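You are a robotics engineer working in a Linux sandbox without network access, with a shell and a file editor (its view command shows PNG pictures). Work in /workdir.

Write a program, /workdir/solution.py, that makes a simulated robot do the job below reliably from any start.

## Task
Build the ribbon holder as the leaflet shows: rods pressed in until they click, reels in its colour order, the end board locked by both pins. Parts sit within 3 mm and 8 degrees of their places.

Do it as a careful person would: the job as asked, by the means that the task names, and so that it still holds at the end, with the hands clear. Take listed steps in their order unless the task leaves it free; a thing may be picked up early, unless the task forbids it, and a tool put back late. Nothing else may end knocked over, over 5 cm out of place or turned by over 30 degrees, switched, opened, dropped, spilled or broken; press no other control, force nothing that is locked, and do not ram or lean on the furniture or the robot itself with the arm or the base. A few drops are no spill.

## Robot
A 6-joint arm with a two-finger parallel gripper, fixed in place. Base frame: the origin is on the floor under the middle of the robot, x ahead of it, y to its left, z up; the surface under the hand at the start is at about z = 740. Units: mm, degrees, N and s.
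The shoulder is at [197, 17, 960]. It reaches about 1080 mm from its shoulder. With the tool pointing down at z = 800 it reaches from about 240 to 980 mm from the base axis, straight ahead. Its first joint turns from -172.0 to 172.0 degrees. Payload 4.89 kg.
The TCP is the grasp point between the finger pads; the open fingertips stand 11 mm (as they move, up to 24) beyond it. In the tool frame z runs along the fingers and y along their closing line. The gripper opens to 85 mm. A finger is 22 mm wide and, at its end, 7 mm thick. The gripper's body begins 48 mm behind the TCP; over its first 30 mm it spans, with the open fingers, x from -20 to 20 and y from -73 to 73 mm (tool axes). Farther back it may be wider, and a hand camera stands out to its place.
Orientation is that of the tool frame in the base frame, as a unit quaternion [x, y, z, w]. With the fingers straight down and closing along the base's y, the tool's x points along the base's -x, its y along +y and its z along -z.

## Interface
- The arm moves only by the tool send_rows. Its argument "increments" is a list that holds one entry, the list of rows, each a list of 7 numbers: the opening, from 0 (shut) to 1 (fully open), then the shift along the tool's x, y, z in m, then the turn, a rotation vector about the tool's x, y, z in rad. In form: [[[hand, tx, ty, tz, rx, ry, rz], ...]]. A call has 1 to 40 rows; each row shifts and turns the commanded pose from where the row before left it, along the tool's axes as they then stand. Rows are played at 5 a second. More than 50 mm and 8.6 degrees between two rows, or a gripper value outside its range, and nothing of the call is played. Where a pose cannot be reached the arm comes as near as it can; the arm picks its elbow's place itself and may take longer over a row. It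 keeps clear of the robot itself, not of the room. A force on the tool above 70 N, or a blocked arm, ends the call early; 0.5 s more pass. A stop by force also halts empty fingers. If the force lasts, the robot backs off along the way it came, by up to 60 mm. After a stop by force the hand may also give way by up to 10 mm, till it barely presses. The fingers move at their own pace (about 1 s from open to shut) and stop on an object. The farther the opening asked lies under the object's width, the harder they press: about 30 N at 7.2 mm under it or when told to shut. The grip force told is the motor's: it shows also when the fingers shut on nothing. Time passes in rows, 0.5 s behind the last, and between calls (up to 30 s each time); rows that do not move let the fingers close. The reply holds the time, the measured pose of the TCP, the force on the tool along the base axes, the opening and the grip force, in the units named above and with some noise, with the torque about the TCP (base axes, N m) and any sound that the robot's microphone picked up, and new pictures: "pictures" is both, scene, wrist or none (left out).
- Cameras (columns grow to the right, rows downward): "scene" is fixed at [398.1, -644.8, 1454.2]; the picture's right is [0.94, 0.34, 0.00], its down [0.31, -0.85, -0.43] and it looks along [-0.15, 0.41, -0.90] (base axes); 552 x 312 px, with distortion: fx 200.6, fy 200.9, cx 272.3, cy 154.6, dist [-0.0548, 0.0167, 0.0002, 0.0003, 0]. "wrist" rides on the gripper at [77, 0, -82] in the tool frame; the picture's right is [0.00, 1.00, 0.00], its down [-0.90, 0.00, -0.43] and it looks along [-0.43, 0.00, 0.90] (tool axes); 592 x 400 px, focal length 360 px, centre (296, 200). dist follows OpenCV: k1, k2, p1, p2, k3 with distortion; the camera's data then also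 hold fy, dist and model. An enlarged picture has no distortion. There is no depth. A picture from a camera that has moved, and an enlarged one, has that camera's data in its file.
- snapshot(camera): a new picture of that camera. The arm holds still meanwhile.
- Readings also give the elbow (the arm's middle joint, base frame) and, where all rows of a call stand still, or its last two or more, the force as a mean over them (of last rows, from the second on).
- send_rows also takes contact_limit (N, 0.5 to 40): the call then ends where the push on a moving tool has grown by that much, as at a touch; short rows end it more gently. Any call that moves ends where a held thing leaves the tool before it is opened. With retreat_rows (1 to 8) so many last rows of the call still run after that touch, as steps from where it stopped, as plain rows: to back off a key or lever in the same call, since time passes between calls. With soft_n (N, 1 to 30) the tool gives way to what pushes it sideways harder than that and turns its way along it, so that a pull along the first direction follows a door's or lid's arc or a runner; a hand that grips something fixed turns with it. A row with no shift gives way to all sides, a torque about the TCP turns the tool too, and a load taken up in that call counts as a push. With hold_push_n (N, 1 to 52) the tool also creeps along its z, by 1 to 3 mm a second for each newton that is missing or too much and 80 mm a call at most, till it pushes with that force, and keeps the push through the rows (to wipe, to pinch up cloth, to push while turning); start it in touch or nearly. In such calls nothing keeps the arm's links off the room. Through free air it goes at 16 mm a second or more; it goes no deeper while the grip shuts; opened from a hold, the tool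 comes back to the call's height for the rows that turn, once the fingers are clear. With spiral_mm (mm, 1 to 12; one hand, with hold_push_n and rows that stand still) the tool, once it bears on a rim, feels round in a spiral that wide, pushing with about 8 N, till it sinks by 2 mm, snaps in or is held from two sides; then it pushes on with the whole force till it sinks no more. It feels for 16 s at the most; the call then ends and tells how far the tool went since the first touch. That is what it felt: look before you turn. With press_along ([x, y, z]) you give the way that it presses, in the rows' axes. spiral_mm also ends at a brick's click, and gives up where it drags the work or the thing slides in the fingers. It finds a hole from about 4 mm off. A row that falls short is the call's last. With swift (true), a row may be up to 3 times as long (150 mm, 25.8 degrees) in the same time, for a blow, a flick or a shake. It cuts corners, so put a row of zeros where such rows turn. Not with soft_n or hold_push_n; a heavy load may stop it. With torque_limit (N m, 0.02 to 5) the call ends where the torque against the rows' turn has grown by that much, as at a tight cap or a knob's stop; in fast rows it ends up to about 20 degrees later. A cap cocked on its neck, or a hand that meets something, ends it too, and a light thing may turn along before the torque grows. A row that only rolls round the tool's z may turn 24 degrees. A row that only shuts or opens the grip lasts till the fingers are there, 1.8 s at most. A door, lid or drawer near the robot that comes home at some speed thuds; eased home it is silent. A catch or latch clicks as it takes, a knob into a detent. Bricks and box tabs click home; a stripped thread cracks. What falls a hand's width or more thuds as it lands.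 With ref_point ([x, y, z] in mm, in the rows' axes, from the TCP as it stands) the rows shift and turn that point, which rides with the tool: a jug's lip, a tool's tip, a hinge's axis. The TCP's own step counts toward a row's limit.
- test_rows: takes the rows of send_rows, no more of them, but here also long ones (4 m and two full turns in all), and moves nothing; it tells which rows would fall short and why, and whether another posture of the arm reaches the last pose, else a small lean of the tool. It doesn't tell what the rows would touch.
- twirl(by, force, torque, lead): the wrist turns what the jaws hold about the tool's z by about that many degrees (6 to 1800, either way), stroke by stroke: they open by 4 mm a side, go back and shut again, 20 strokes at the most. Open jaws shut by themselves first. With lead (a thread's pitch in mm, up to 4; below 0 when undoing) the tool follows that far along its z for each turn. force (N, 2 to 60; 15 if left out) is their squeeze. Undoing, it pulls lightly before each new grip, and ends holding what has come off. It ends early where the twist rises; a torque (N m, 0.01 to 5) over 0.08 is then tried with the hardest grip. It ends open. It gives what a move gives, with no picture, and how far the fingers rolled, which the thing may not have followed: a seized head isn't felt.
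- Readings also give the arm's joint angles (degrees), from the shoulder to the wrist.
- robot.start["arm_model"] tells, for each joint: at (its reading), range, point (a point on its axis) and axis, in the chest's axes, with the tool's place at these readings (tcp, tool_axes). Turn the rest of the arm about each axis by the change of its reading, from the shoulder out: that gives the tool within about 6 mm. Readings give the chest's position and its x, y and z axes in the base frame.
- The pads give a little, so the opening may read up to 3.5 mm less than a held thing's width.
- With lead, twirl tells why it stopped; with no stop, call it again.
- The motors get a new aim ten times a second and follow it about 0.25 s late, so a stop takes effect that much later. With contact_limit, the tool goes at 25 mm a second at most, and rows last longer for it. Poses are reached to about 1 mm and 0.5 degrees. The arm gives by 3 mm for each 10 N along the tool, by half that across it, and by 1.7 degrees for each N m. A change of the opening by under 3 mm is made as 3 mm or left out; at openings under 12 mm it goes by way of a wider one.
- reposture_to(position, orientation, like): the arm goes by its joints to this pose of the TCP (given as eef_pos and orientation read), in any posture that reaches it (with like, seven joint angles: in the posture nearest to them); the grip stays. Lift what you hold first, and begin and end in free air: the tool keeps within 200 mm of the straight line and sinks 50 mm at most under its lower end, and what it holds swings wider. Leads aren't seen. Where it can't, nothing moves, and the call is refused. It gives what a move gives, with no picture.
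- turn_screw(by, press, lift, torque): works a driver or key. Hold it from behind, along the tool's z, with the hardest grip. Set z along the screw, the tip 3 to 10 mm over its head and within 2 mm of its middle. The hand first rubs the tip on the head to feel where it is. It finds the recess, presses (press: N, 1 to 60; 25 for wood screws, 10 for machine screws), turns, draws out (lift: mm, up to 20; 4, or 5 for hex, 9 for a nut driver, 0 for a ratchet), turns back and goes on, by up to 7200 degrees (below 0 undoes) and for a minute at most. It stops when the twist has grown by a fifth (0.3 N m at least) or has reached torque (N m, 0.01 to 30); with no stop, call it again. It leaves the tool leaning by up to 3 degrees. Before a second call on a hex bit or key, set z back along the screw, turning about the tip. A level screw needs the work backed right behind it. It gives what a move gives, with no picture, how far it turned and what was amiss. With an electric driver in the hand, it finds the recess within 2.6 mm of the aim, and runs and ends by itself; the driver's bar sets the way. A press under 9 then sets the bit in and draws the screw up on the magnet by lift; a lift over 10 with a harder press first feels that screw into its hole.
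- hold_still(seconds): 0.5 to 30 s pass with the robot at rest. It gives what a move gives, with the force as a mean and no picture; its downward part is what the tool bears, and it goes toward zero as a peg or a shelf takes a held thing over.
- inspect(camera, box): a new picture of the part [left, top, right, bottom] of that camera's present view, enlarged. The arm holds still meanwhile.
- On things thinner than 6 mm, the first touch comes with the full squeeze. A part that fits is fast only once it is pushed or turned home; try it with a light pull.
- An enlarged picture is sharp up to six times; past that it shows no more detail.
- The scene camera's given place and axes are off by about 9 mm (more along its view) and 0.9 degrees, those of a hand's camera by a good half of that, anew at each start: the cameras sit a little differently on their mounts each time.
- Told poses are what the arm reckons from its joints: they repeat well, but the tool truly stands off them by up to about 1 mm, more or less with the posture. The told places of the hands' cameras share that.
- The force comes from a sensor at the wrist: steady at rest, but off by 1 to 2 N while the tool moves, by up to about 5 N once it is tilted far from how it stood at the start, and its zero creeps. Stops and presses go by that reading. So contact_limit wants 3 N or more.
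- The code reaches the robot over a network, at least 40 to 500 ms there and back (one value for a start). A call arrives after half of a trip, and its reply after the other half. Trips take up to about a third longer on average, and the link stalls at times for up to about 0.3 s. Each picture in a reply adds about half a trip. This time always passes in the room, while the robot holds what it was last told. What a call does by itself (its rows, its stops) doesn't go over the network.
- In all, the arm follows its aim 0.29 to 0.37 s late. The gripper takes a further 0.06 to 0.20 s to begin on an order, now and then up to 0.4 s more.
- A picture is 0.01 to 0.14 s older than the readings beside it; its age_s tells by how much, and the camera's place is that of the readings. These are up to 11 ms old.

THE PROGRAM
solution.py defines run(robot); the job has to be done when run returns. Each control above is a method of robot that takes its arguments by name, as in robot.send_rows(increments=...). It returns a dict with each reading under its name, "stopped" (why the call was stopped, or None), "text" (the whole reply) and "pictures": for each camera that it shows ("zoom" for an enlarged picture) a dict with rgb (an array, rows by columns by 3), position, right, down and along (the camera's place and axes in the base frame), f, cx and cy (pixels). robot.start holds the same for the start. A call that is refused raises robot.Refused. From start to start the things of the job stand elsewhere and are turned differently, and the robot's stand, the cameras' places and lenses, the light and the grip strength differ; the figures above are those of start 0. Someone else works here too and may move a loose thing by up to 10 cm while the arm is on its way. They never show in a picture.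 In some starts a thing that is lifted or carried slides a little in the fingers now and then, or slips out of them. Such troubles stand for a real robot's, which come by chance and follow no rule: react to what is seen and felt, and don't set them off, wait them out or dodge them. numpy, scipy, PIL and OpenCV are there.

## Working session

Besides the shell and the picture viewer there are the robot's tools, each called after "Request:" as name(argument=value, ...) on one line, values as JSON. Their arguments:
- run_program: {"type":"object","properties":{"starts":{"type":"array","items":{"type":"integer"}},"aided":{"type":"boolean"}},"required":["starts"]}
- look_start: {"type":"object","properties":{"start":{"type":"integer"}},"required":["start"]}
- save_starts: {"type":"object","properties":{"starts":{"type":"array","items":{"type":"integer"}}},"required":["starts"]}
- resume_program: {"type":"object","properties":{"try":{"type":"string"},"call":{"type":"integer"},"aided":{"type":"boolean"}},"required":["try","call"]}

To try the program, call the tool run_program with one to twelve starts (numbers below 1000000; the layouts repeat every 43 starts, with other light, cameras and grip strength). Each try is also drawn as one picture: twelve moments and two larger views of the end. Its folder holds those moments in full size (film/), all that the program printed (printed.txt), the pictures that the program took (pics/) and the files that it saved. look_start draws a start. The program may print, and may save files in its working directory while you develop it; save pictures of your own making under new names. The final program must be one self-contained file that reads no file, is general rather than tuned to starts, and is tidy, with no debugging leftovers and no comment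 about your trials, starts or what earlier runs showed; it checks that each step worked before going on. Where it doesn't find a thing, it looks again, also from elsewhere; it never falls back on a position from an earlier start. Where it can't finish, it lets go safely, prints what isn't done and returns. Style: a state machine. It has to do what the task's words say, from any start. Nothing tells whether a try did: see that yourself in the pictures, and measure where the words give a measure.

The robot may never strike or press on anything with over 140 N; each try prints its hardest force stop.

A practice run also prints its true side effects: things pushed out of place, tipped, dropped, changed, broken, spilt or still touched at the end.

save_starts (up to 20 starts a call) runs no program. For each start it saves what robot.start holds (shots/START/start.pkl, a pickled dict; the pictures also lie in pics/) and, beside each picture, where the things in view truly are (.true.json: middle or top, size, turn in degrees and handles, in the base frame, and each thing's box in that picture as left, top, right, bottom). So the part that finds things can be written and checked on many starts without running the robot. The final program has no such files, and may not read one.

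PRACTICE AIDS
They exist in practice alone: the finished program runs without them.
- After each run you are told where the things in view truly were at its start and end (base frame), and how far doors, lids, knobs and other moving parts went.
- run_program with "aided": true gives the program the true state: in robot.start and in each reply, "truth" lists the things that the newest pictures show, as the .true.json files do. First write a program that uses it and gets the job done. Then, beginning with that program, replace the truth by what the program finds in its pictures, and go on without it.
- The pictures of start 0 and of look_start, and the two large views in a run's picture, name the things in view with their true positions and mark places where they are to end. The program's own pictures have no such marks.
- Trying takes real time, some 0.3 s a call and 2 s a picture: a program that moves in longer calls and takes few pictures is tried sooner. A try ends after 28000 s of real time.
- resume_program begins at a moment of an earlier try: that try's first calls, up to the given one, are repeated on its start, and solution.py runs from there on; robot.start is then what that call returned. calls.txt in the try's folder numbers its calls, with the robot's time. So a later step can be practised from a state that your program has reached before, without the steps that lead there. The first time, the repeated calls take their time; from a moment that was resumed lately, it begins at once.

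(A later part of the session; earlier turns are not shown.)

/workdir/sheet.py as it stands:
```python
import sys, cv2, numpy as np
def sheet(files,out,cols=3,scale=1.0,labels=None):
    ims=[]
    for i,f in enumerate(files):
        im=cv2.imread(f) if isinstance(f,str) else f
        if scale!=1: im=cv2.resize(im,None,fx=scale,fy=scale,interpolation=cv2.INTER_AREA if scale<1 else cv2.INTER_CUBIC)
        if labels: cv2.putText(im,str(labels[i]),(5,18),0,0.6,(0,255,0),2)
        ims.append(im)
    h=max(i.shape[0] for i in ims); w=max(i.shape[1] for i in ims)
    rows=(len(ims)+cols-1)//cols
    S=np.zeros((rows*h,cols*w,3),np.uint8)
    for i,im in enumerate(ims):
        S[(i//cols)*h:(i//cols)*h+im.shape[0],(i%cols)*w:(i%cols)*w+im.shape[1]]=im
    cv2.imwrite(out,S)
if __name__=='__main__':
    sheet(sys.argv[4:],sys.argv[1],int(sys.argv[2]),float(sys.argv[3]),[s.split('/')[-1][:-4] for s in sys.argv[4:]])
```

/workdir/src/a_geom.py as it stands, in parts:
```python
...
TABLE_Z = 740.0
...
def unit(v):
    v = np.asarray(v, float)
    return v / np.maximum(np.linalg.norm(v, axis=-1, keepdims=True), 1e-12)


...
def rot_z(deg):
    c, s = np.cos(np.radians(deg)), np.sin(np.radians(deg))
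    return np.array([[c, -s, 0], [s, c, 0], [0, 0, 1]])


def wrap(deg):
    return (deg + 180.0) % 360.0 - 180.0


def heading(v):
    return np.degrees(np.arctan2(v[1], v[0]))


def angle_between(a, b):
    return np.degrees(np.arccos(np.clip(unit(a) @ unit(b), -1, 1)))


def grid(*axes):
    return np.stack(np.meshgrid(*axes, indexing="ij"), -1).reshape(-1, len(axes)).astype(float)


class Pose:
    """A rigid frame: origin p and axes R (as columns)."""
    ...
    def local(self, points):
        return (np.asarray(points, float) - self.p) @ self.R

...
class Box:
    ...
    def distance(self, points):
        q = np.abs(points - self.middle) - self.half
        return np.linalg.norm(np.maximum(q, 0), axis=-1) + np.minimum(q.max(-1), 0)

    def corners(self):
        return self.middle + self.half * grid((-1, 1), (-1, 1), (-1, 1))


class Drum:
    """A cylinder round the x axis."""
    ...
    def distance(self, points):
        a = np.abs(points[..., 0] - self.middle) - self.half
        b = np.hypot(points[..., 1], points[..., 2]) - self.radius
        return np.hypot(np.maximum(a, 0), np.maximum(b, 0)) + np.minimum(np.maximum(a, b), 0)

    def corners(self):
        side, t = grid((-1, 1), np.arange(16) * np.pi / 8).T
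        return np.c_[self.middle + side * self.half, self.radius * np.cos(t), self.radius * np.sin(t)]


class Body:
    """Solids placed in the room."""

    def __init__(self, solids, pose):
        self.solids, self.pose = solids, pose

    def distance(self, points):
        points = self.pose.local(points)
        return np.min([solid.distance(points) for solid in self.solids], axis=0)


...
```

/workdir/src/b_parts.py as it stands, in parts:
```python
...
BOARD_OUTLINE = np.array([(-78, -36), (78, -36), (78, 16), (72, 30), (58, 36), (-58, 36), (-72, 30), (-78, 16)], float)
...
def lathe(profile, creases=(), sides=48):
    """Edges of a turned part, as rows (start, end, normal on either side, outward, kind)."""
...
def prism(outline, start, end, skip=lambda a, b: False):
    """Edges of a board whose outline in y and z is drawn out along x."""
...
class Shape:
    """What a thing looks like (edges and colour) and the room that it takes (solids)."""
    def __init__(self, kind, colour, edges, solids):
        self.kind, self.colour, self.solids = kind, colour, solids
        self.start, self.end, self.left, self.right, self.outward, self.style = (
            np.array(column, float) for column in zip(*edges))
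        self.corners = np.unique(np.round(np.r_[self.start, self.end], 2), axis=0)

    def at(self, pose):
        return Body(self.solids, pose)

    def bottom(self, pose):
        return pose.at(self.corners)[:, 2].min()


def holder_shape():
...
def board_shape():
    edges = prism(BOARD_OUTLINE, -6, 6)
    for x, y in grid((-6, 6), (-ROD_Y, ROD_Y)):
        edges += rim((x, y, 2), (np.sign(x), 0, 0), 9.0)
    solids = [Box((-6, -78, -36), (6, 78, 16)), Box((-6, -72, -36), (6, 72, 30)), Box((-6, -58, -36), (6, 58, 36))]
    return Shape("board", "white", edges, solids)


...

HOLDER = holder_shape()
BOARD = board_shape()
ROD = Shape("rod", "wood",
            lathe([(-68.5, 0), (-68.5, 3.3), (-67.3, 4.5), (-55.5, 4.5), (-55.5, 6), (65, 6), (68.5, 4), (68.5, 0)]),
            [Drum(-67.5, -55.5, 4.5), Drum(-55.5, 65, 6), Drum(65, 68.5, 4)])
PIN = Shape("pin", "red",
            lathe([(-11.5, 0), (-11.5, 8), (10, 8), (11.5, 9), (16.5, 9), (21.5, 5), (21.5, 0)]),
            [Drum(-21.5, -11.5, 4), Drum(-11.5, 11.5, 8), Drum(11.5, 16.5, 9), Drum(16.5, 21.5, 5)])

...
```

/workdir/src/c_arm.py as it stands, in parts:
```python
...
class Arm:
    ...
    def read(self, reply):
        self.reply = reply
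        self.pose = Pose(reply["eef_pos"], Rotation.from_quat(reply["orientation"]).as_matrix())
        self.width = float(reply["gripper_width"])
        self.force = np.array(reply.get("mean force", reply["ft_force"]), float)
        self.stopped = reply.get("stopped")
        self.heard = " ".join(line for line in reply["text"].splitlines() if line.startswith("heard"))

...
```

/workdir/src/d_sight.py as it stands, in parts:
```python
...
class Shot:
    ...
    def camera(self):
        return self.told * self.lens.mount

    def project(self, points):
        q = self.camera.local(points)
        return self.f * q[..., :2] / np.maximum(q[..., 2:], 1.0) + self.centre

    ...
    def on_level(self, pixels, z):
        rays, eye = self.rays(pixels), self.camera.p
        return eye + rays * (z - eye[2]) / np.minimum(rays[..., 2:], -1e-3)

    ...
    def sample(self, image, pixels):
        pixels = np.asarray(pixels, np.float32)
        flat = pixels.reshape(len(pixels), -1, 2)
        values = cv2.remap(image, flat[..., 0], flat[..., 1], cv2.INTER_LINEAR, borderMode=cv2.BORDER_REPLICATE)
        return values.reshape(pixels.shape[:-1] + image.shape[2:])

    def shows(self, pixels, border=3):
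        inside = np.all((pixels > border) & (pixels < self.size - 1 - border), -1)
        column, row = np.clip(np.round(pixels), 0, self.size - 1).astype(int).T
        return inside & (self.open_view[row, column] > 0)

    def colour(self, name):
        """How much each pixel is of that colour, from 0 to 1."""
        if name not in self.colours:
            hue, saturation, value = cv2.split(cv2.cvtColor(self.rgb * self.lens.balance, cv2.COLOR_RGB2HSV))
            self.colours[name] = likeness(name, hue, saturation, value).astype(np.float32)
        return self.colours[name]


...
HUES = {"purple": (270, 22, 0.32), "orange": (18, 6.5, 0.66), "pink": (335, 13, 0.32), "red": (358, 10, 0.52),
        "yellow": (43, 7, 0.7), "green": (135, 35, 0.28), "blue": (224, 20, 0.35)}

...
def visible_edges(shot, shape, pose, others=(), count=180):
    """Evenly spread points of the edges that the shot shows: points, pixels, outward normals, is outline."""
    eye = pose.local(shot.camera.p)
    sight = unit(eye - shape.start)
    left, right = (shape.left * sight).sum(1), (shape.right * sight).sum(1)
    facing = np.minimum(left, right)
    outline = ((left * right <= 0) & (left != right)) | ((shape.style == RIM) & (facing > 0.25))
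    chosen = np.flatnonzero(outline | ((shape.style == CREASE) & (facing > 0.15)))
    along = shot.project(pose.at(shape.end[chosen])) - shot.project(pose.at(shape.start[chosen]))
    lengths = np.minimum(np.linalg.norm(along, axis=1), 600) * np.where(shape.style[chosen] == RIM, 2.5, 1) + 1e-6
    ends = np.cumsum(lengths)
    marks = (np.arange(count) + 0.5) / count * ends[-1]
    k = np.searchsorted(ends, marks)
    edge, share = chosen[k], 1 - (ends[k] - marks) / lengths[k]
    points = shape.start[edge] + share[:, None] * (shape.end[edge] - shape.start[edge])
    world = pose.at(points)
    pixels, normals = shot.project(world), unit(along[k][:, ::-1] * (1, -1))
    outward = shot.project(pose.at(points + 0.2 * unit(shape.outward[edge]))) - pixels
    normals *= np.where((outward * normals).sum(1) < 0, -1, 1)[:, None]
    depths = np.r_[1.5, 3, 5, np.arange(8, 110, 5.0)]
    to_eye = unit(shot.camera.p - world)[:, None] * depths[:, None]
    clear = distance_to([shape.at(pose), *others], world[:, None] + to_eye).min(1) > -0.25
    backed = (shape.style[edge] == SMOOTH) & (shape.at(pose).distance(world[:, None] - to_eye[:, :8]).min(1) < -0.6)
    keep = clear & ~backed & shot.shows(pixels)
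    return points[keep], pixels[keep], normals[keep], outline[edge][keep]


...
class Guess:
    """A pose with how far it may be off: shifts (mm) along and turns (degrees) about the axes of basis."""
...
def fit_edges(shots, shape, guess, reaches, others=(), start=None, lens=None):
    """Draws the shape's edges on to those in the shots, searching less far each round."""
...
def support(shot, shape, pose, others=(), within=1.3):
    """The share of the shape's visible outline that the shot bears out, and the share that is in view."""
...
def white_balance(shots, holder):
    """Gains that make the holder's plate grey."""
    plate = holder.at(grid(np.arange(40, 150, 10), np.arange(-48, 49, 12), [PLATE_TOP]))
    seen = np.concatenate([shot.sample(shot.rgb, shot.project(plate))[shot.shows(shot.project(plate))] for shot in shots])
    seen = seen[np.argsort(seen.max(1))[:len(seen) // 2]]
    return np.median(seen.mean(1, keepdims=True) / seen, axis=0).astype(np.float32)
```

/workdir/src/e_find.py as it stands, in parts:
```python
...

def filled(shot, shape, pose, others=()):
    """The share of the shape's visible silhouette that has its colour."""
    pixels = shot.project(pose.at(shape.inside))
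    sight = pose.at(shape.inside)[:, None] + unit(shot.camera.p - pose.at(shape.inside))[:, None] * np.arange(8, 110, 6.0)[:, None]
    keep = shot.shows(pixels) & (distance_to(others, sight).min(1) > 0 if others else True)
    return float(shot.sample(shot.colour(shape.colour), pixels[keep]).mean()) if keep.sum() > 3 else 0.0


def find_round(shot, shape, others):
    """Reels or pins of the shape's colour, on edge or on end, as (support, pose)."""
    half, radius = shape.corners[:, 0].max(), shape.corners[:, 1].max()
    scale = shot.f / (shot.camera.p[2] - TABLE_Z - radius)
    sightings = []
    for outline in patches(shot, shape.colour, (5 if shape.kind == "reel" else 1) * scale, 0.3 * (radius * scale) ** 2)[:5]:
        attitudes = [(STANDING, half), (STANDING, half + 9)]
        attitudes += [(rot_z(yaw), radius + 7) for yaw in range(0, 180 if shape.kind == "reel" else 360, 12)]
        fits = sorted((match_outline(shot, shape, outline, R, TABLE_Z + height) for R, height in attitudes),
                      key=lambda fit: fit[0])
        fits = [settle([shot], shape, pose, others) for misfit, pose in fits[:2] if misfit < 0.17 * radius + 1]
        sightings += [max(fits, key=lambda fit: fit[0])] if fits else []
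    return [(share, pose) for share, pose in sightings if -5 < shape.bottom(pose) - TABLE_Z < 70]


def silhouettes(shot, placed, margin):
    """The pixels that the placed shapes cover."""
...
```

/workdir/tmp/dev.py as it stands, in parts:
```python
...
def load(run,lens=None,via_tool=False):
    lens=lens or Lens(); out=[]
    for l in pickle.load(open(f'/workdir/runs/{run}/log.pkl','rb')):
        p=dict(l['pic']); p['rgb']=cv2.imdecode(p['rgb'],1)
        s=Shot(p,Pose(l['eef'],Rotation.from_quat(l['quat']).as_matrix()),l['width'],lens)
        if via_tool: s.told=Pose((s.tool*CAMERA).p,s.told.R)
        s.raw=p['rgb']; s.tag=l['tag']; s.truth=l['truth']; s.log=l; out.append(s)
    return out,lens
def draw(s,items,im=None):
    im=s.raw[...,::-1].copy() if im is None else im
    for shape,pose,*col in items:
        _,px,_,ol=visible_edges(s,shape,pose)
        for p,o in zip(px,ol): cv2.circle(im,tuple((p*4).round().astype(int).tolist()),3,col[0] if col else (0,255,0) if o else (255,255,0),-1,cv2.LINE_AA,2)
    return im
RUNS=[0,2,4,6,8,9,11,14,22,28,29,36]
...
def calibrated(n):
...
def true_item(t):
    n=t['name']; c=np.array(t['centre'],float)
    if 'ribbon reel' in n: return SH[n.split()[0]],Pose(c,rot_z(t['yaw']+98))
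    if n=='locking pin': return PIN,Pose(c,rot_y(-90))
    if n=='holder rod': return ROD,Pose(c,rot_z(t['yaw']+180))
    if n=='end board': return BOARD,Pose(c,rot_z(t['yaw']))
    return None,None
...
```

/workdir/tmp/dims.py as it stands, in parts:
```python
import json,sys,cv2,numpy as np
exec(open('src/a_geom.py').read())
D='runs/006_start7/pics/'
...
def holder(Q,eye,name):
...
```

View /workdir/tmp/o.png

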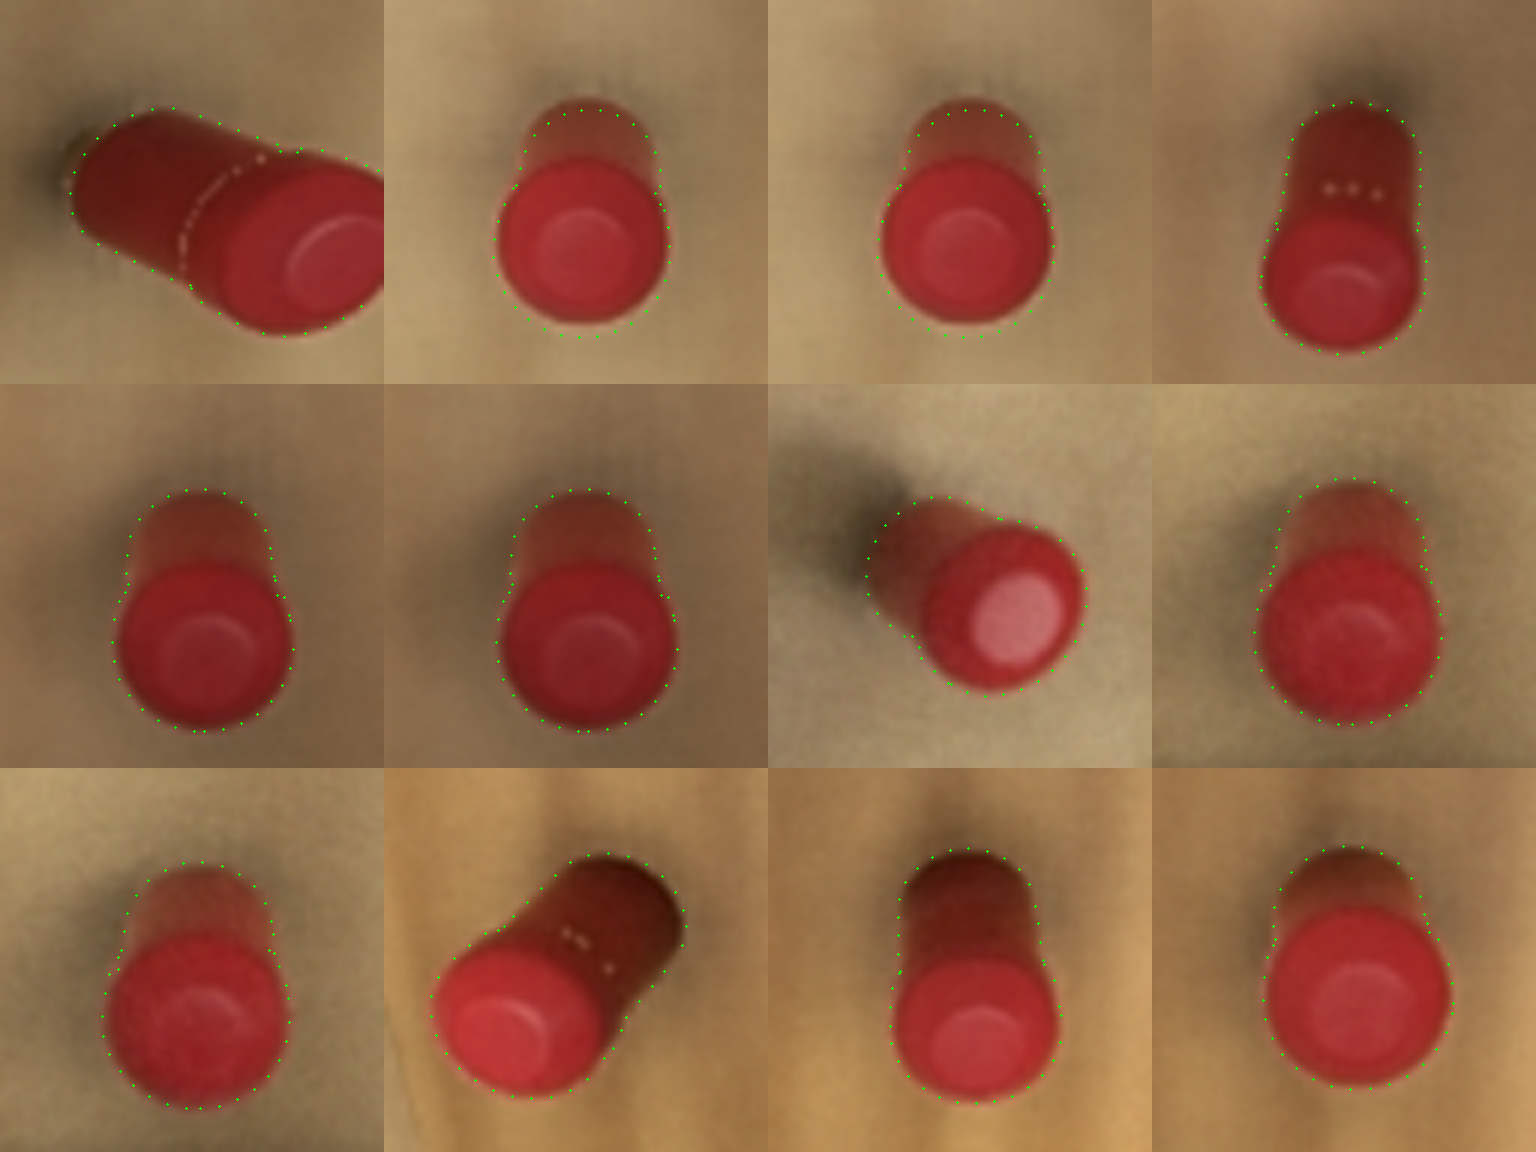

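```bash
cd /workdir && python3 - <<'EOF'
s=open('src/b_parts.py').read()
s=s.replace("lathe([(-11.5, 0), (-11.5, 8), (10, 8), (11.5, 9), (16.5, 9), (21.5, 5), (21.5, 0)])","lathe([(-11.5, 0), (-11.5, 7.8), (10, 7.8), (11.5, 8.75), (16.5, 8.75), (21.5, 4.8), (21.5, 0)])")
s=s.replace("[Drum(-21.5, -11.5, 4), Drum(-11.5, 11.5, 8), Drum(11.5, 16.5, 9), Drum(16.5, 21.5, 5)]","[Drum(-21.5, -11.5, 4), Drum(-11.5, 11.5, 7.8), Drum(11.5, 16.5, 8.75), Drum(16.5, 21.5, 4.8)]")
s=s.replace("self.corners = np.unique(np.round(np.r_[self.start, self.end], 2), axis=0)","self.corners = np.unique(np.round(np.r_[self.start, self.end], 2), axis=0)\n        self.extremes = np.concatenate([solid.corners() for solid in solids])")
s=s.replace("return pose.at(self.corners)[:, 2].min()","return pose.at(self.extremes)[:, 2].min()")
s=s.replace('''HOLDER = holder_shape()
''','''def leaflet_shape():
    """A folded card: y points to its back, the printed side leans from its foot to the ridge."""
    edges = prism(np.array([(-96, 0), (96, 0), (RIDGE[0], RIDGE[1])], float), -210, 210)
    heights = np.arange(0, RIDGE[1], 15.0)
    fronts, backs = (np.interp(heights, (0, RIDGE[1]), (foot, RIDGE[0])) for foot in (-96, 96))
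    solids = [Box((-210, front, z), (210, back, min(z + 15, RIDGE[1]))) for front, back, z in zip(fronts, backs, heights)]
    return Shape("leaflet", "white", edges, solids)


RIDGE = (30.0, 265.0)
LEAFLET = leaflet_shape()
HOLDER = holder_shape()
''')
open('src/b_parts.py','w').write(s)
s=open('src/e_find.py').read()
a=s.index('def filled'); b=s.index('def find_round')
s=s[:a]+s[b:]
s+='''

def bar_scores(picture, valid):
    """For each pixel of a plan view (1 mm a pixel): how much it is the middle of a rod that lies along the rows."""
    slope = cv2.Sobel(picture, cv2.CV_32F, 0, 1) / 8 * valid
    rising, falling = (cv2.dilate(sign * slope, np.ones((3, 1), np.uint8)) for sign in (1, -1))
    sides = np.clip(np.minimum(np.roll(rising, 5, 0), np.roll(falling, -5, 0)) / 0.045, 0, 1)
    beyond = cv2.blur(sides, (25, 1))
    return cv2.blur(sides, (125, 1)) - 0.3 * np.maximum(np.roll(beyond, 88, 1), np.roll(beyond, -88, 1))


def rod_candidates(shot, level, hidden):
    middle = shot.on_level(shot.centre - (0, 40), level)
    half = int(np.clip(0.9 * np.linalg.norm(shot.camera.p - middle), 150, 330))
    plan = grid(np.arange(-half, half), np.arange(-half, half), [0])[:, [1, 0, 2]]
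    pixels = shot.project(middle + plan)
    usable = (shot.colour("woody") > 0.3) & ~hidden
    valid = shot.shows(pixels) & (shot.sample(usable.astype(np.float32), pixels.reshape(2 * half, -1, 2)).ravel() > 0.5)
    picture = shot.sample(np.log(shot.rgb.mean(2) + 10), pixels.reshape(2 * half, -1, 2))
    valid = valid.reshape(picture.shape).astype(np.float32)
    found = []
    for yaw in range(0, 180, 3):
        M = cv2.getRotationMatrix2D((half, half), yaw, 1.0)
        scores = bar_scores(*(cv2.warpAffine(image, M, picture.shape) for image in (picture, valid)))
        for _ in range(3):
            _, score, _, (x, y) = cv2.minMaxLoc(scores)
            scores[max(y - 10, 0):y + 11, max(x - 100, 0):x + 101] = 0
            found.append((score, Pose(middle + rot_z(yaw) @ (x - half, y - half, 0), rot_z(yaw))))
    chosen = []
    for score, pose in sorted(found, key=lambda item: -item[0]):
        if score > 0.3 and all(ROD.at(other).distance(pose.p) > 10 for _, other in chosen):
            chosen.append((score, pose))
    return chosen[:6]


def end_evidence(shot, pose, others):
    """How plainly the shot shows both ends of a rod at that pose."""
    points, pixels, normals, outline = visible_edges(shot, ROD, pose, others, 500)
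    ends = (points[:, 0] < -54) | (points[:, 0] > 62)
    if ends.sum() < 10:
        return 0.0
    steps = [shot.sample(shot.rgb, pixels[ends] + sign * normals[ends]) for sign in (-1, 1)]
    return float(np.minimum(np.linalg.norm(steps[0] - steps[1], axis=1) / 25, 1).sum() / max(ends.sum(), 70))


def settle_rod(shots, pose, others):
    """Fits a rod across its length, then finds its ends and which of them is the tenon."""
    pose = fit_edges(shots, ROD, Guess(pose, (0.5, 6, 10), (0.1, 2, 5), pose.R), (5, 3, 2), others)
    trials = [pose * Pose((shift, 0, 0), rot_z(flip)) for flip in (0, 180) for shift in np.arange(-16, 16.1, 1.0)]
    evidence = [sum(end_evidence(shot, trial, others) for shot in shots) for trial in trials]
    pose = trials[int(np.argmax(evidence))]
    pose = fit_edges(shots, ROD, Guess(pose, (1, 2, 4), (0.1, 1, 2), pose.R), (2, 2), others)
    share, in_view = support(shots[-1], ROD, pose, others)
    return share * min(1.0, in_view / 0.6) * min(1.0, end_evidence(shots[-1], pose, others) / 0.35), pose


def find_rods(shot, others, hidden):
    """Rods that lie on the rest or on the table, as (support, pose)."""
    sightings = [settle_rod([shot], pose, others) for _, pose in rod_candidates(shot, TABLE_Z + 24, hidden)]
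    return [(share, pose) for share, pose in sightings if -6 < ROD.bottom(pose) - TABLE_Z < 70]
'''
open('src/e_find.py','w').write(s)
s=open('src/d_sight.py').read()
s=s.replace('''"blue": (224, 20, 0.35)}''','''"blue": (224, 20, 0.35), "woody": (32, 12, 0.2)}''')
open('src/d_sight.py','w').write(s)
EOF
cat > tmp/v7.py <<'EOF'
exec(open('/workdir/tmp/dev.py').read())
np.set_printoptions(suppress=True,linewidth=150)
t0=time.time()
for n in RUNS:
    sh,lens,H,things=calibrated(n)
    lens.balance=white_balance([s for s in sh if s.tag in('cal','work')],H)
    items=[true_item(t) for t in things]; items=[i for i in items if i[0] is not None]
    mine=[p for a,p in items if a is ROD]
    for k,s in enumerate(sh):
        if s.tag not in('holder rod','purple') and k!=7 and k!=8: continue
        oth=[HOLDER.at(H)]+[a.at(p) for a,p in items if a is not ROD]
        hid=silhouettes(s,[(HOLDER,H)],3)
        out=[]
        for sc,c in rod_candidates(s,764,hid):
            share,pose=settle_rod([s],c,oth)
            d=[np.linalg.norm(pose.p-p.p) for p in mine]; p=mine[int(np.argmin(d))]
            out.append(f'{sc:.2f}/{share:.2f} '+(f'{p.local(pose.p).round()} {angle_between(pose.R[:,0],p.R[:,0]):.0f}' if min(d)<25 else 'X'))
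        print(n,s.tag,' | '.join(out))
print(time.time()-t0)
EOF
python3 tmp/v7.py
```

```text
0 survey 1.00/0.90 [ -7.  -7. -10.] 5 | 0.99/0.84 [ 4. -5. -9.] 4 | 0.40/0.23 X | 0.34/0.24 X | 0.34/0.22 X | 0.31/0.53 X
0 survey 1.00/0.87 [-5. -5. -7.] 2 | 1.00/0.85 [ -7.  -9. -19.] 2 | 0.43/0.31 X | 0.40/0.25 X | 0.38/0.55 X | 0.35/0.43 X
0 holder rod 1.00/0.91 [ 0. -0. -2.] 1 | 0.99/0.89 [ -5.   3. -14.] 4 | 0.57/0.27 X | 0.51/0.24 X | 0.46/0.36 X | 0.44/0.10 X
0 purple 0.72/0.10 X | 0.64/0.16 X | 0.46/0.28 X | 0.36/0.43 X | 0.35/0.07 X | 0.33/0.14 X
2 survey 0.51/0.42 X | 0.46/0.54 X | 0.42/0.64 X | 0.41/0.12 X | 0.34/0.33 X | 0.33/0.24 X
2 survey 1.00/0.83 X | 1.00/0.71 [ -2.  -8. -20.] 2 | 0.43/0.28 X | 0.40/0.24 X | 0.33/0.19 X | 0.32/0.55 X
2 holder rod 1.00/0.87 [ -3.   2. -11.] 3 | 0.99/0.86 [-2. -0. -9.] 2 | 0.45/0.09 X | 0.45/0.08 X | 0.42/0.20 X | 0.33/0.23 X
2 purple 0.64/0.05 X | 0.60/0.30 X | 0.51/0.52 X | 0.46/0.22 X | 0.45/0.51 X
4 survey 1.00/0.79 [ -7.  -8. -16.] 2 | 0.97/0.77 [-12. -11. -17.] 1 | 0.48/0.57 X | 0.40/0.29 X | 0.34/0.18 X | 0.33/0.21 X
4 survey 0.90/0.89 [  1.  -6. -18.] 1 | 0.87/0.85 [ -2.  -3. -15.] 0 | 0.51/0.61 X | 0.45/0.45 X | 0.40/0.52 X | 0.36/0.31 X
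4 holder rod 1.00/0.87 [-1.  1. -4.] 0 | 1.00/0.90 [-2.  0. -7.] 1 | 0.48/0.22 X | 0.43/0.35 X | 0.39/0.25 X | 0.31/0.10 X
4 purple 0.61/0.22 X | 0.61/0.01 X | 0.43/0.49 X | 0.41/0.32 X | 0.30/0.02 X
6 survey 0.99/0.64 X | 0.74/0.46 X | 0.42/0.45 X | 0.42/0.31 X | 0.42/0.33 X | 0.38/0.18 X
6 survey 0.96/0.72 [  4.  -7. -14.] 3 | 0.93/0.73 [  0.  -8. -11.] 1 | 0.58/0.74 X | 0.52/0.59 X | 0.42/0.55 X | 0.34/0.49 X
6 holder rod 1.00/0.87 [ -1.  -1. -10.] 1 | 0.95/0.89 [ -2.   3. -16.] 4 | 0.48/0.43 X | 0.41/0.09 X | 0.40/0.25 X | 0.32/0.13 [  1. -16.  -3.] 16
6 purple 0.64/0.14 X | 0.51/0.48 X | 0.47/0.15 X | 0.45/0.31 X | 0.38/0.24 X | 0.36/0.18 X
8 survey 1.00/0.94 [ -5.  -7. -19.] 3 | 0.99/0.92 [ -6.  -5. -22.] 1 | 0.48/0.19 X | 0.36/0.26 X | 0.35/0.21 [  7. -23.  -6.] 32 | 0.35/0.35 X
8 survey 0.90/0.69 X | 0.88/0.75 X | 0.56/0.68 X | 0.43/0.30 X | 0.34/0.45 X | 0.33/0.34 X
8 holder rod 1.00/0.81 [20. -1. -6.] 2 | 1.00/0.92 [ -1.   2. -18.] 1 | 0.47/0.10 X | 0.46/0.34 X | 0.42/0.26 [ -6. -16.  -3.] 2 | 0.34/0.31 X
8 purple 0.82/0.13 X | 0.52/0.17 X | 0.51/0.30 X | 0.44/0.11 X | 0.44/0.06 X | 0.43/0.35 X
9 survey 0.72/0.46 X | 0.71/0.45 X | 0.45/0.28 X
9 survey 0.99/0.82 [ -9.  -8. -19.] 178 | 0.96/0.86 [  3.  -5. -16.] 178 | 0.47/0.29 X | 0.42/0.56 X | 0.42/0.54 X | 0.37/0.41 X
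9 holder rod 1.00/0.90 [ -1.   3. -12.] 2 | 1.00/0.85 [22.  1. -8.] 2 | 0.46/0.03 X | 0.33/0.11 X | 0.33/0.22 X
9 purple 0.65/0.00 X | 0.55/0.21 X | 0.53/0.25 X | 0.46/0.53 X | 0.36/0.05 X | 0.34/0.19 X
11 survey 0.99/0.85 [  5.  -7. -17.] 178 | 0.97/0.84 [ -1.  -4. -15.] 3 | 0.49/0.40 X | 0.47/0.35 X | 0.41/0.21 X | 0.37/0.26 X
11 survey 1.00/0.84 [ -2.  -8. -15.] 5 | 0.95/0.75 [ -2.  -7. -12.] 179 | 0.47/0.55 X | 0.42/0.27 X | 0.40/0.56 X | 0.39/0.40 X
11 holder rod 1.00/0.86 [ -0.   2. -19.] 2 | 0.99/0.80 [15. -1. -9.] 3 | 0.37/0.21 X | 0.36/0.46 X | 0.36/0.23 X | 0.35/0.36 X
11 purple 0.59/0.13 X | 0.53/0.32 X | 0.43/0.25 X | 0.34/0.08 X | 0.34/0.03 X | 0.32/0.07 X
14 survey 1.00/0.76 [ -6.  -7. -13.] 2 | 1.00/0.70 [ -6.  -8. -10.] 179 | 0.43/0.32 X | 0.42/0.30 X | 0.33/0.21 X | 0.31/0.55 X
14 survey 0.95/0.81 [-16.  -8. -17.] 3 | 0.75/0.69 X | 0.56/0.60 X | 0.44/0.45 X | 0.44/0.58 X | 0.40/0.40 X
14 holder rod 1.00/0.92 [ -2.   4. -17.] 3 | 1.00/0.89 [ -3.  -0. -12.] 2 | 0.48/0.29 X | 0.41/0.07 X | 0.41/0.30 X | 0.34/0.08 X
14 purple 0.76/0.09 X | 0.55/0.24 X | 0.51/0.50 X | 0.47/0.10 X | 0.38/0.09 X | 0.37/0.02 X
22 survey 1.00/0.76 [ -5. -12. -14.] 179 | 1.00/0.76 [ -5.  -8. -11.] 2 | 0.48/0.60 X | 0.44/0.58 X | 0.43/0.40 X | 0.40/0.33 X
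22 survey 0.85/0.63 X | 0.51/0.60 X | 0.48/0.58 X | 0.42/0.41 X | 0.36/0.48 X | 0.33/0.54 X
22 holder rod 0.98/0.90 [ -2.   2. -11.] 3 | 0.97/0.88 [ -2.  -0. -14.] 2 | 0.47/0.25 [ -2. -24.   7.] 3 | 0.37/0.41 X | 0.35/0.12 X | 0.31/0.18 X
22 purple 0.74/0.07 X | 0.49/0.28 X | 0.49/0.15 X | 0.39/0.49 X | 0.36/0.46 X | 0.32/0.02 X
28 survey 0.93/0.85 X | 0.89/0.85 X | 0.44/0.30 X | 0.32/0.26 X | 0.30/0.21 [  3. -15.  -9.] 41
28 survey 0.99/0.94 [ -8.  -4. -18.] 2 | 0.96/0.79 [-14.  -6. -18.] 178 | 0.49/0.60 X | 0.40/0.34 X | 0.32/0.49 X
28 holder rod 1.00/0.86 [-1.  2. -9.] 2 | 0.99/0.84 [-2. -0. -9.] 2 | 0.42/0.03 X | 0.40/0.47 X | 0.36/0.13 X | 0.35/0.13 [-9. 20. -4.] 163
28 purple 0.52/0.30 X | 0.43/0.18 X | 0.35/0.05 X | 0.33/0.08 X | 0.33/0.39 X | 0.33/0.38 X
29 survey 1.00/0.86 [-2. -3. -5.] 1 | 1.00/0.75 [ -7. -10. -13.] 179 | 0.45/0.21 X | 0.39/0.21 [  6. -16. -14.] 40 | 0.37/0.32 X | 0.34/0.12 X
29 survey 0.97/0.85 [-11.  -7. -19.] 2 | 0.89/0.81 X | 0.50/0.60 X | 0.47/0.59 X | 0.41/0.44 X | 0.33/0.29 [-11.  20.  -0.] 147
29 holder rod 1.00/0.89 [-3.  2. -6.] 1 | 0.99/0.74 [22.  1. -6.] 1 | 0.57/0.20 X | 0.45/0.29 X | 0.44/0.60 X | 0.35/0.09 X
29 purple 0.73/0.10 X | 0.57/0.30 X | 0.43/0.15 X | 0.43/0.11 X | 0.36/0.50 X | 0.32/0.10 X
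36 survey 0.94/0.94 X | 0.92/0.87 [ -9.  -6. -20.] 1 | 0.42/0.26 X | 0.39/0.21 X | 0.36/0.15 X | 0.30/0.20 [  5. -15.  -9.] 41
36 survey 1.00/0.93 [ -6.  -1. -17.] 179 | 0.99/0.86 [-12.  -4. -18.] 2 | 0.47/0.61 X | 0.42/0.35 X | 0.33/0.24 X | 0.32/0.47 X
36 holder rod 1.00/0.88 [  1.   1. -10.] 1 | 0.95/0.88 [ 1. -1. -6.] 2 | 0.43/0.25 [ 19. -15.  -5.] 1 | 0.36/0.18 X | 0.32/0.14 X | 0.30/0.14 [-6. 21. -4.] 160
36 purple 0.68/0.15 X | 0.52/0.25 X | 0.47/0.56 X | 0.38/0.48 X | 0.38/0.10 X | 0.36/0.33 X
323.93259167671204
```

```bash
cd /workdir && python3 - <<'EOF'
s=open('src/a_geom.py').read()
a=s.index('class Body:')
s=s[:a]+'''class Wedge:
    """A convex outline in y and z, drawn out along x to either side."""

    def __init__(self, outline, half):
        self.outline, self.half = np.array(outline, float), half
        self.normals = unit((np.roll(self.outline, -1, 0) - self.outline)[:, ::-1] * (1, -1))

    def distance(self, points):
        a = np.abs(points[..., 0]) - self.half
        b = (points[..., 1:] @ self.normals.T - (self.outline * self.normals).sum(1)).max(-1)
        return np.hypot(np.maximum(a, 0), np.maximum(b, 0)) + np.minimum(np.maximum(a, b), 0)

    def corners(self):
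        return np.array([(x, y, z) for x in (-self.half, self.half) for y, z in self.outline])


class Body:
    """Solids placed in the room."""

    def __init__(self, solids, pose):
        self.solids, self.pose = solids, pose
        corners = pose.at(np.concatenate([solid.corners() for solid in solids]))
        self.low, self.high = corners.min(0) - 1, corners.max(0) + 1

    def distance(self, points):
        points = self.pose.local(points)
        return np.min([solid.distance(points) for solid in self.solids], axis=0)


def distance_to(bodies, points, limit=30.0):
    """The distance of each point to the nearest body, told up to the limit."""
    flat = points.reshape(-1, 3)
    nearest = np.full(len(flat), limit)
    if len(flat):
        low, high = flat.min(0) - limit, flat.max(0) + limit
        for body in bodies:
            if np.all(body.low < high) and np.all(body.high > low):
                near = np.all((flat > body.low - limit) & (flat < body.high + limit), 1)
                nearest[near] = np.minimum(nearest[near], body.distance(flat[near]))
    return nearest.reshape(points.shape[:-1])
'''
open('src/a_geom.py','w').write(s)
s=open('src/b_parts.py').read()
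a=s.index('def leaflet_shape'); b=s.index('LEAFLET = leaflet_shape')
s=s[:a]+'''def leaflet_shape():
    """A folded card: y points to its back, the printed side leans from its foot to the ridge."""
    outline = np.array([(-96, 0), (96, 0), RIDGE], float)
    return Shape("leaflet", "white", prism(outline, -210, 210), [Wedge(outline, 210)])


RIDGE = (30.0, 265.0)
'''+s[b:]
s=s.replace('''    solids = [Box((-6, -78, -36), (6, 78, 16)), Box((-6, -72, -36), (6, 72, 30)), Box((-6, -58, -36), (6, 58, 36))]
    return Shape("board", "white", edges, solids)''','''    return Shape("board", "white", edges, [Wedge(BOARD_OUTLINE, 6)])''')
open('src/b_parts.py','w').write(s)
s=open('src/d_sight.py').read()
s=s.replace("world[:, None] + to_eye).min(1) > -0.25","world[:, None] + to_eye, 1.0).min(1) > -0.25")
open('src/d_sight.py','w').write(s)
s=open('src/e_find.py').read()
s+='''

def find_leaflet(shots, holder):
    """The leaflet's pose from the white of its printed side against the table, or None."""
    def on_face(xs, heights):
        x, z = grid(xs, heights).T
        return np.c_[x, -96 + z * (RIDGE[0] + 96) / RIDGE[1], z]

    along = np.linspace(-200, 200, 11)
    inside = np.r_[on_face(along, [5]), on_face((-203, 203), (20, 50, 80, 120))]
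    outside = np.r_[grid(along, [-104], [0]), on_face((-219, 219), (5, 20, 50, 80))]
    points, signs = np.r_[inside, outside], np.r_[np.ones(len(inside)), -np.ones(len(outside))]
    maps = [(shot.colour("white") - 0.5) * ~silhouettes(shot, [(HOLDER, holder)], 4) * shot.open_view for shot in shots]
    maps = [cv2.copyMakeBorder(image[1:-1, 1:-1].astype(np.float32), 1, 1, 1, 1, cv2.BORDER_CONSTANT) for image in maps]
    places, best, best_score = grid(np.arange(-180, 330, 12), np.arange(160, 420, 8), [0]), None, 8.0
    for yaw in np.arange(-24, 25, 3):
        room = holder.at(places[:, None] + points @ rot_z(yaw).T)
        scores = sum(shot.sample(image, shot.project(room)) for shot, image in zip(shots, maps)) @ signs
        if scores.max() > best_score:
            best, best_score = holder * Pose(places[scores.argmax()], rot_z(yaw)), scores.max()
    if best is None:
        return None
    return fit_edges(shots, LEAFLET, Guess(best, (12, 12, 0.5), (0.1, 0.1, 4)), (10, 6, 4), [HOLDER.at(holder)])
'''
open('src/e_find.py','w').write(s)
EOF
cat > tmp/v8.py <<'EOF'
exec(open('/workdir/tmp/dev.py').read())
np.set_printoptions(suppress=True,linewidth=150)
ims=[];faces=[]
for n in RUNS:
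    sh,lens,H,things=calibrated(n)
    lens.balance=white_balance([s for s in sh if s.tag in('cal','work')],H)
    t=[t for t in things if 'leaflet' in t['name']][0]
    use=[s for s in sh if s.tag in('find','cal','survey')]
    t0=time.time()
    L=find_leaflet(use,H)
    print(n,round(time.time()-t0,1),None if L is None else (L.local(t['centre']).round(1),round(wrap(heading(L.R[:,0])-t['yaw']),1)))
    s=max(use,key=lambda s:support(s,LEAFLET,L)[1]); ims.append(draw(s,[(LEAFLET,L)]))
    x,z=grid(np.arange(210,-210,-1.),np.arange(265,0,-265/297)).T
    P=L.at(np.c_[x,-96+z*126/265,z]).reshape(420,-1,3).transpose(1,0,2)
    face=np.zeros(P.shape,np.uint8); best=np.zeros(P.shape[:2])
    for s in sh:
        px=s.project(P); ok=s.shows(px.reshape(-1,2)).reshape(P.shape[:2])
        q=ok*(unit(s.camera.p-P)@(L.R@unit([0,-265,126])))/np.linalg.norm(s.camera.p-P,axis=2)
        m=q>best; best[m]=q[m]; face[m]=s.sample(s.raw,px)[m]
    faces.append(face[:,:,::-1].copy())
sheet(ims,'/workdir/tmp/o.png',4,0.65); sheet(faces,'/workdir/tmp/o2.png',4,0.95)
EOF
python3 tmp/v8.py
```

```text
0 0.3 (array([ -1.9,  -3.5, 134.1]), np.float64(-0.5))
2 0.3 (array([  1. ,  -0.7, 130. ]), np.float64(0.8))
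4 0.3 (array([ -2.8,  -2.6, 132.8]), np.float64(-0.2))
6 0.3 (array([ -0.8,  -0.4, 132.6]), np.float64(-0.3))
8 0.3 (array([ -0.9,  -1.5, 131. ]), np.float64(0.5))
9 0.3 (array([  0.9,  -4. , 131.9]), np.float64(0.2))
11 0.3 (array([  1.2,   0.2, 131.5]), np.float64(0.4))
14 0.3 (array([ -1.3,  -2.2, 131.4]), np.float64(-0.0))
22 0.3 (array([  1.6,  -2.5, 131.7]), np.float64(0.4))
28 0.3 (array([  1.8,  -0.9, 129.2]), np.float64(0.1))
29 0.3 (array([ -1. ,  -2.8, 131.3]), np.float64(0.5))
36 0.3 (array([ -0.7,  -1.6, 130.9]), np.float64(0.0))
```

View /workdir/tmp/o.png

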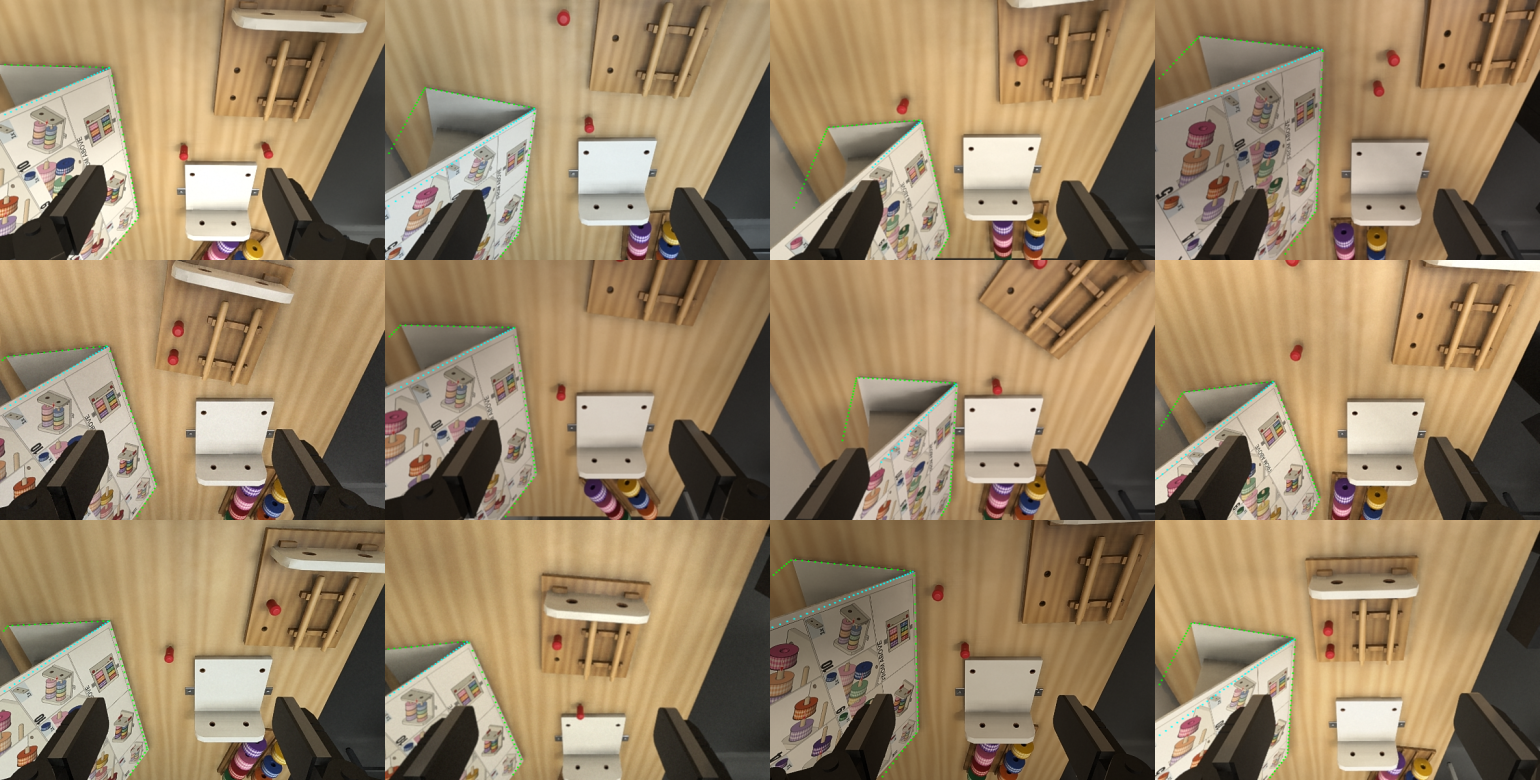

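View /workdir/tmp/o2.png

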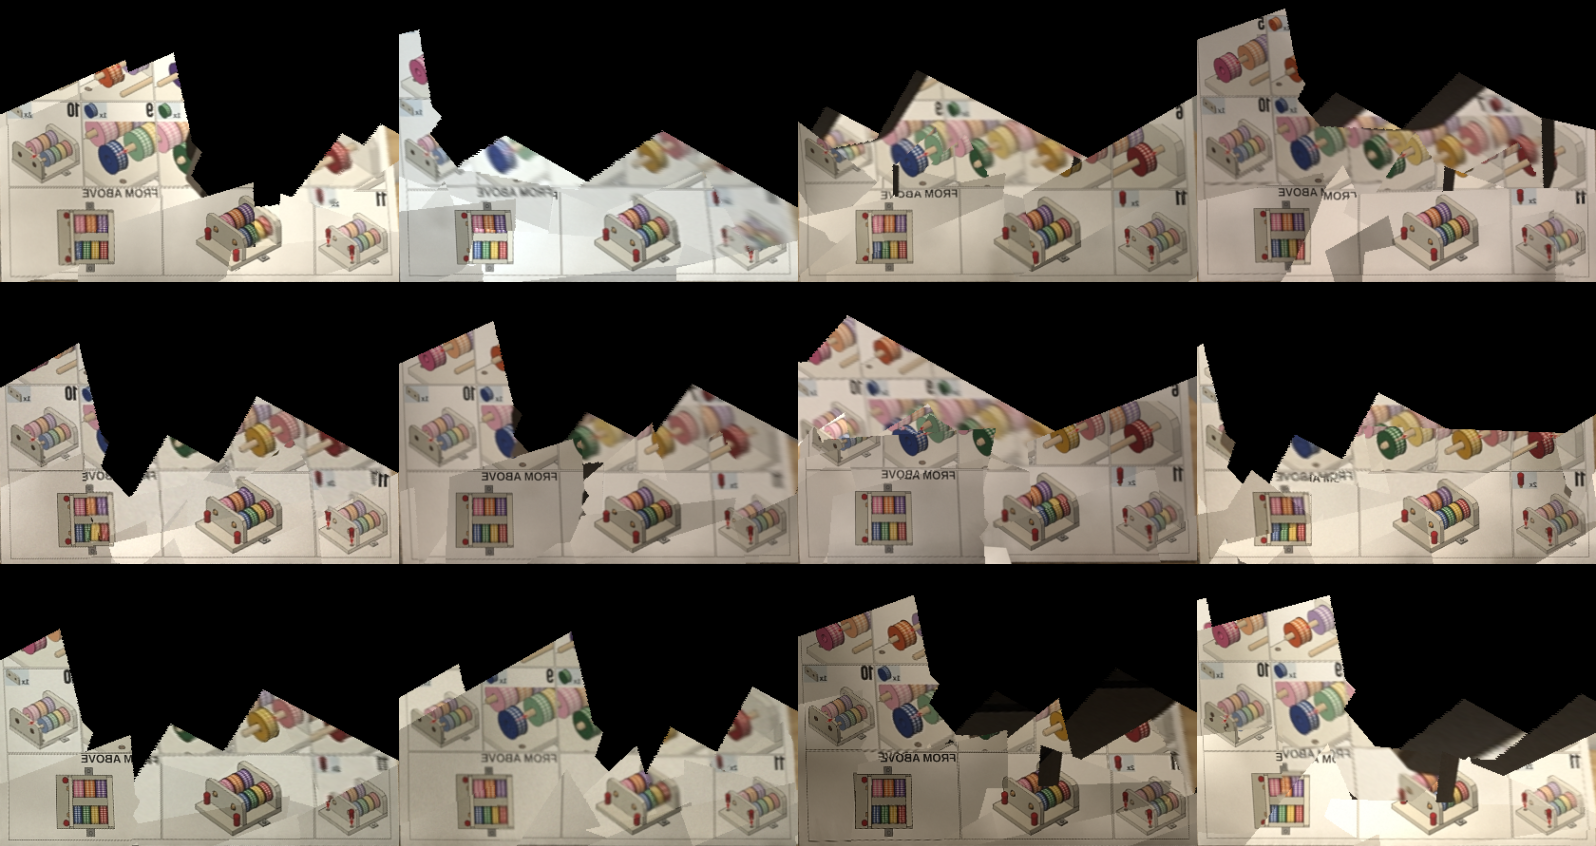

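```bash
cd /workdir && head -c 3500 runs/011_start0/printed.txt; cat tmp/t.py; python3 - <<'EOF'
import pickle,numpy as np
np.set_printoptions(suppress=True)
s=pickle.load(open('/workdir/shots/0/start.pkl','rb'))
for k,v in s['arm_model'].items(): print(k,np.array(v).round(2).tolist())
print([k for k in s])
EOF
```

```text
[ -78. -615. 1043.] 5 would fall short: row 2, 3, 4, 5 (row 2: the arm would meet the robot's body; short by 6.0 mm and 0.0 degrees; no clear posture reaches the last pose from here; it does with the tool turned by [-21.0, 21.0, -4.0] degrees about the base axes) ['stopped', 'text', 'would fall short', 'pictures']
[ -78. -615.  900.] 6 would fall short: row 4, 5, 6 (row 4: the arm would meet the robot's body; short by 38.0 mm and 2.0 degrees; no clear posture reaches the last pose from here; it does with the tool turned by [0.0, 15.0, 0.0] degrees about the base axes) ['stopped', 'text', 'would fall short', 'pictures']
[-150. -500.  900.] 9 would fall short: row 3, 4, 5, 6, 7, 8, 9 (row 3: the arm would meet the robot's body; short by 12.0 mm and 0.0 degrees; no clear posture reaches the last pose from here) ['stopped', 'text', 'would fall short', 'pictures']
[ -50. -570.  830.] 15 would fall short: row 8, 9, 10, 11, 12, 13, 14, 15 (row 8: the arm would meet the robot's body; short by 8.0 mm and 3.0 degrees; no clear posture reaches the last pose from here; it does with the tool turned by [5.0, 14.0, 0.0] degrees about the base axes) ['stopped', 'text', 'would fall short', 'pictures']
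[-300. -570.  830.] 15 would fall short: row 3, 4, 5, 6, 7, 8, 9, 10, 11, 12 (row 3: the arm would meet the robot's body; short by 14.0 mm and 3.0 degrees; no clear posture reaches the last pose from here; it does with the tool turned by [28.0, -10.0, 0.0] degrees about the base axes) ['stopped', 'text', 'would fall short', 'pictures']
time_s: 3.5
eef_pos: [29.9, -637.8, 1042.9]
orientation: [-0.002, 0.996, -0.001, 0.088]
ft_force: [0.5, -0.5, 0.0]
wrist_torque: [0.07, 0.08, 0.01]
gripper_width: 85.3
grip_force: 0.1
joint angles: [-108.5, 19.6, 0.0, 81.2, 97.7, 80.5, -109.0]
elbow: [21.1, -138.1, 1359.8]
out of reach, approached as far as the arm can: row 2 (row 2: the arm would meet the robot's body; short by 6.0 mm and 0.0 degrees)
joints allow a turn about the tool's z of: [280.0, -60.0]
chest position: [-0.0, 0.3, 960.1]
chest axes: [[1.0, 0.0, 0.0], [0.0, 1.0, -0.0001], [0.0, 0.0001, 1.0]]

def run(robot):
    arm=Arm(robot)
    arm.move(Pose((93,-652,1043),hand_down(0,10)))
    for goal in [Pose((-78,-615,1043),hand_down(0,10)),Pose((-78,-615,900),hand_down(0,0)),Pose((-150,-500,900),hand_down(0,0)),Pose((-50,-570,830),hand_down(-110,0)),Pose((-300,-570,830),hand_down(-110,0))]:
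        rows=[];here=arm.aim
        for pose in arm.steps(here,goal,40):
            rows.append([float(v) for v in np.r_[1,here.local(pose.p)/1000,rotvec_of(here.R.T@pose.R)]]); here=pose
        r=robot.test_rows(increments=[rows]); print(goal.p,len(rows),r['text'][:420],list(r)[:8])
    arm.move(Pose((-78,-615,1043),hand_down(0,10)),pictures='scene'); print(arm.reply['text'])
at [-83.0, 3.6, 0.0, 100.51, 104.08, 90.0, -83.02]
range [[-170.0, 170.0], [-95.0, 112.0], [0.0, 0.0], [2.0, 164.0], [-66.0, 273.0], [-170.0, 170.0], [-175.0, 175.0]]
point [[60.0, 0.0, 0.0], [197.0, 16.8, 0.0], [197.0, 16.8, 0.0], [70.2, -25.6, 424.2], [116.5, -403.0, 328.6], [242.6, -387.5, 328.6], [254.7, -486.7, 228.6]]
axis [[0.0, 0.0, 1.0], [0.99, 0.12, 0.0], [0.0, 0.0, 0.0], [0.99, 0.12, 0.0], [-0.99, -0.12, 0.0], [-0.12, 0.99, 0.0], [0.0, 0.0, -1.0]]Traceback (most recent call last):
  File "<stdin>", line 4, in <module>
numpy._core._exceptions._UFuncOutputCastingError: Cannot cast ufunc 'multiply' output from dtype('float64') to dtype('bool') with casting rule 'same_kind'
```

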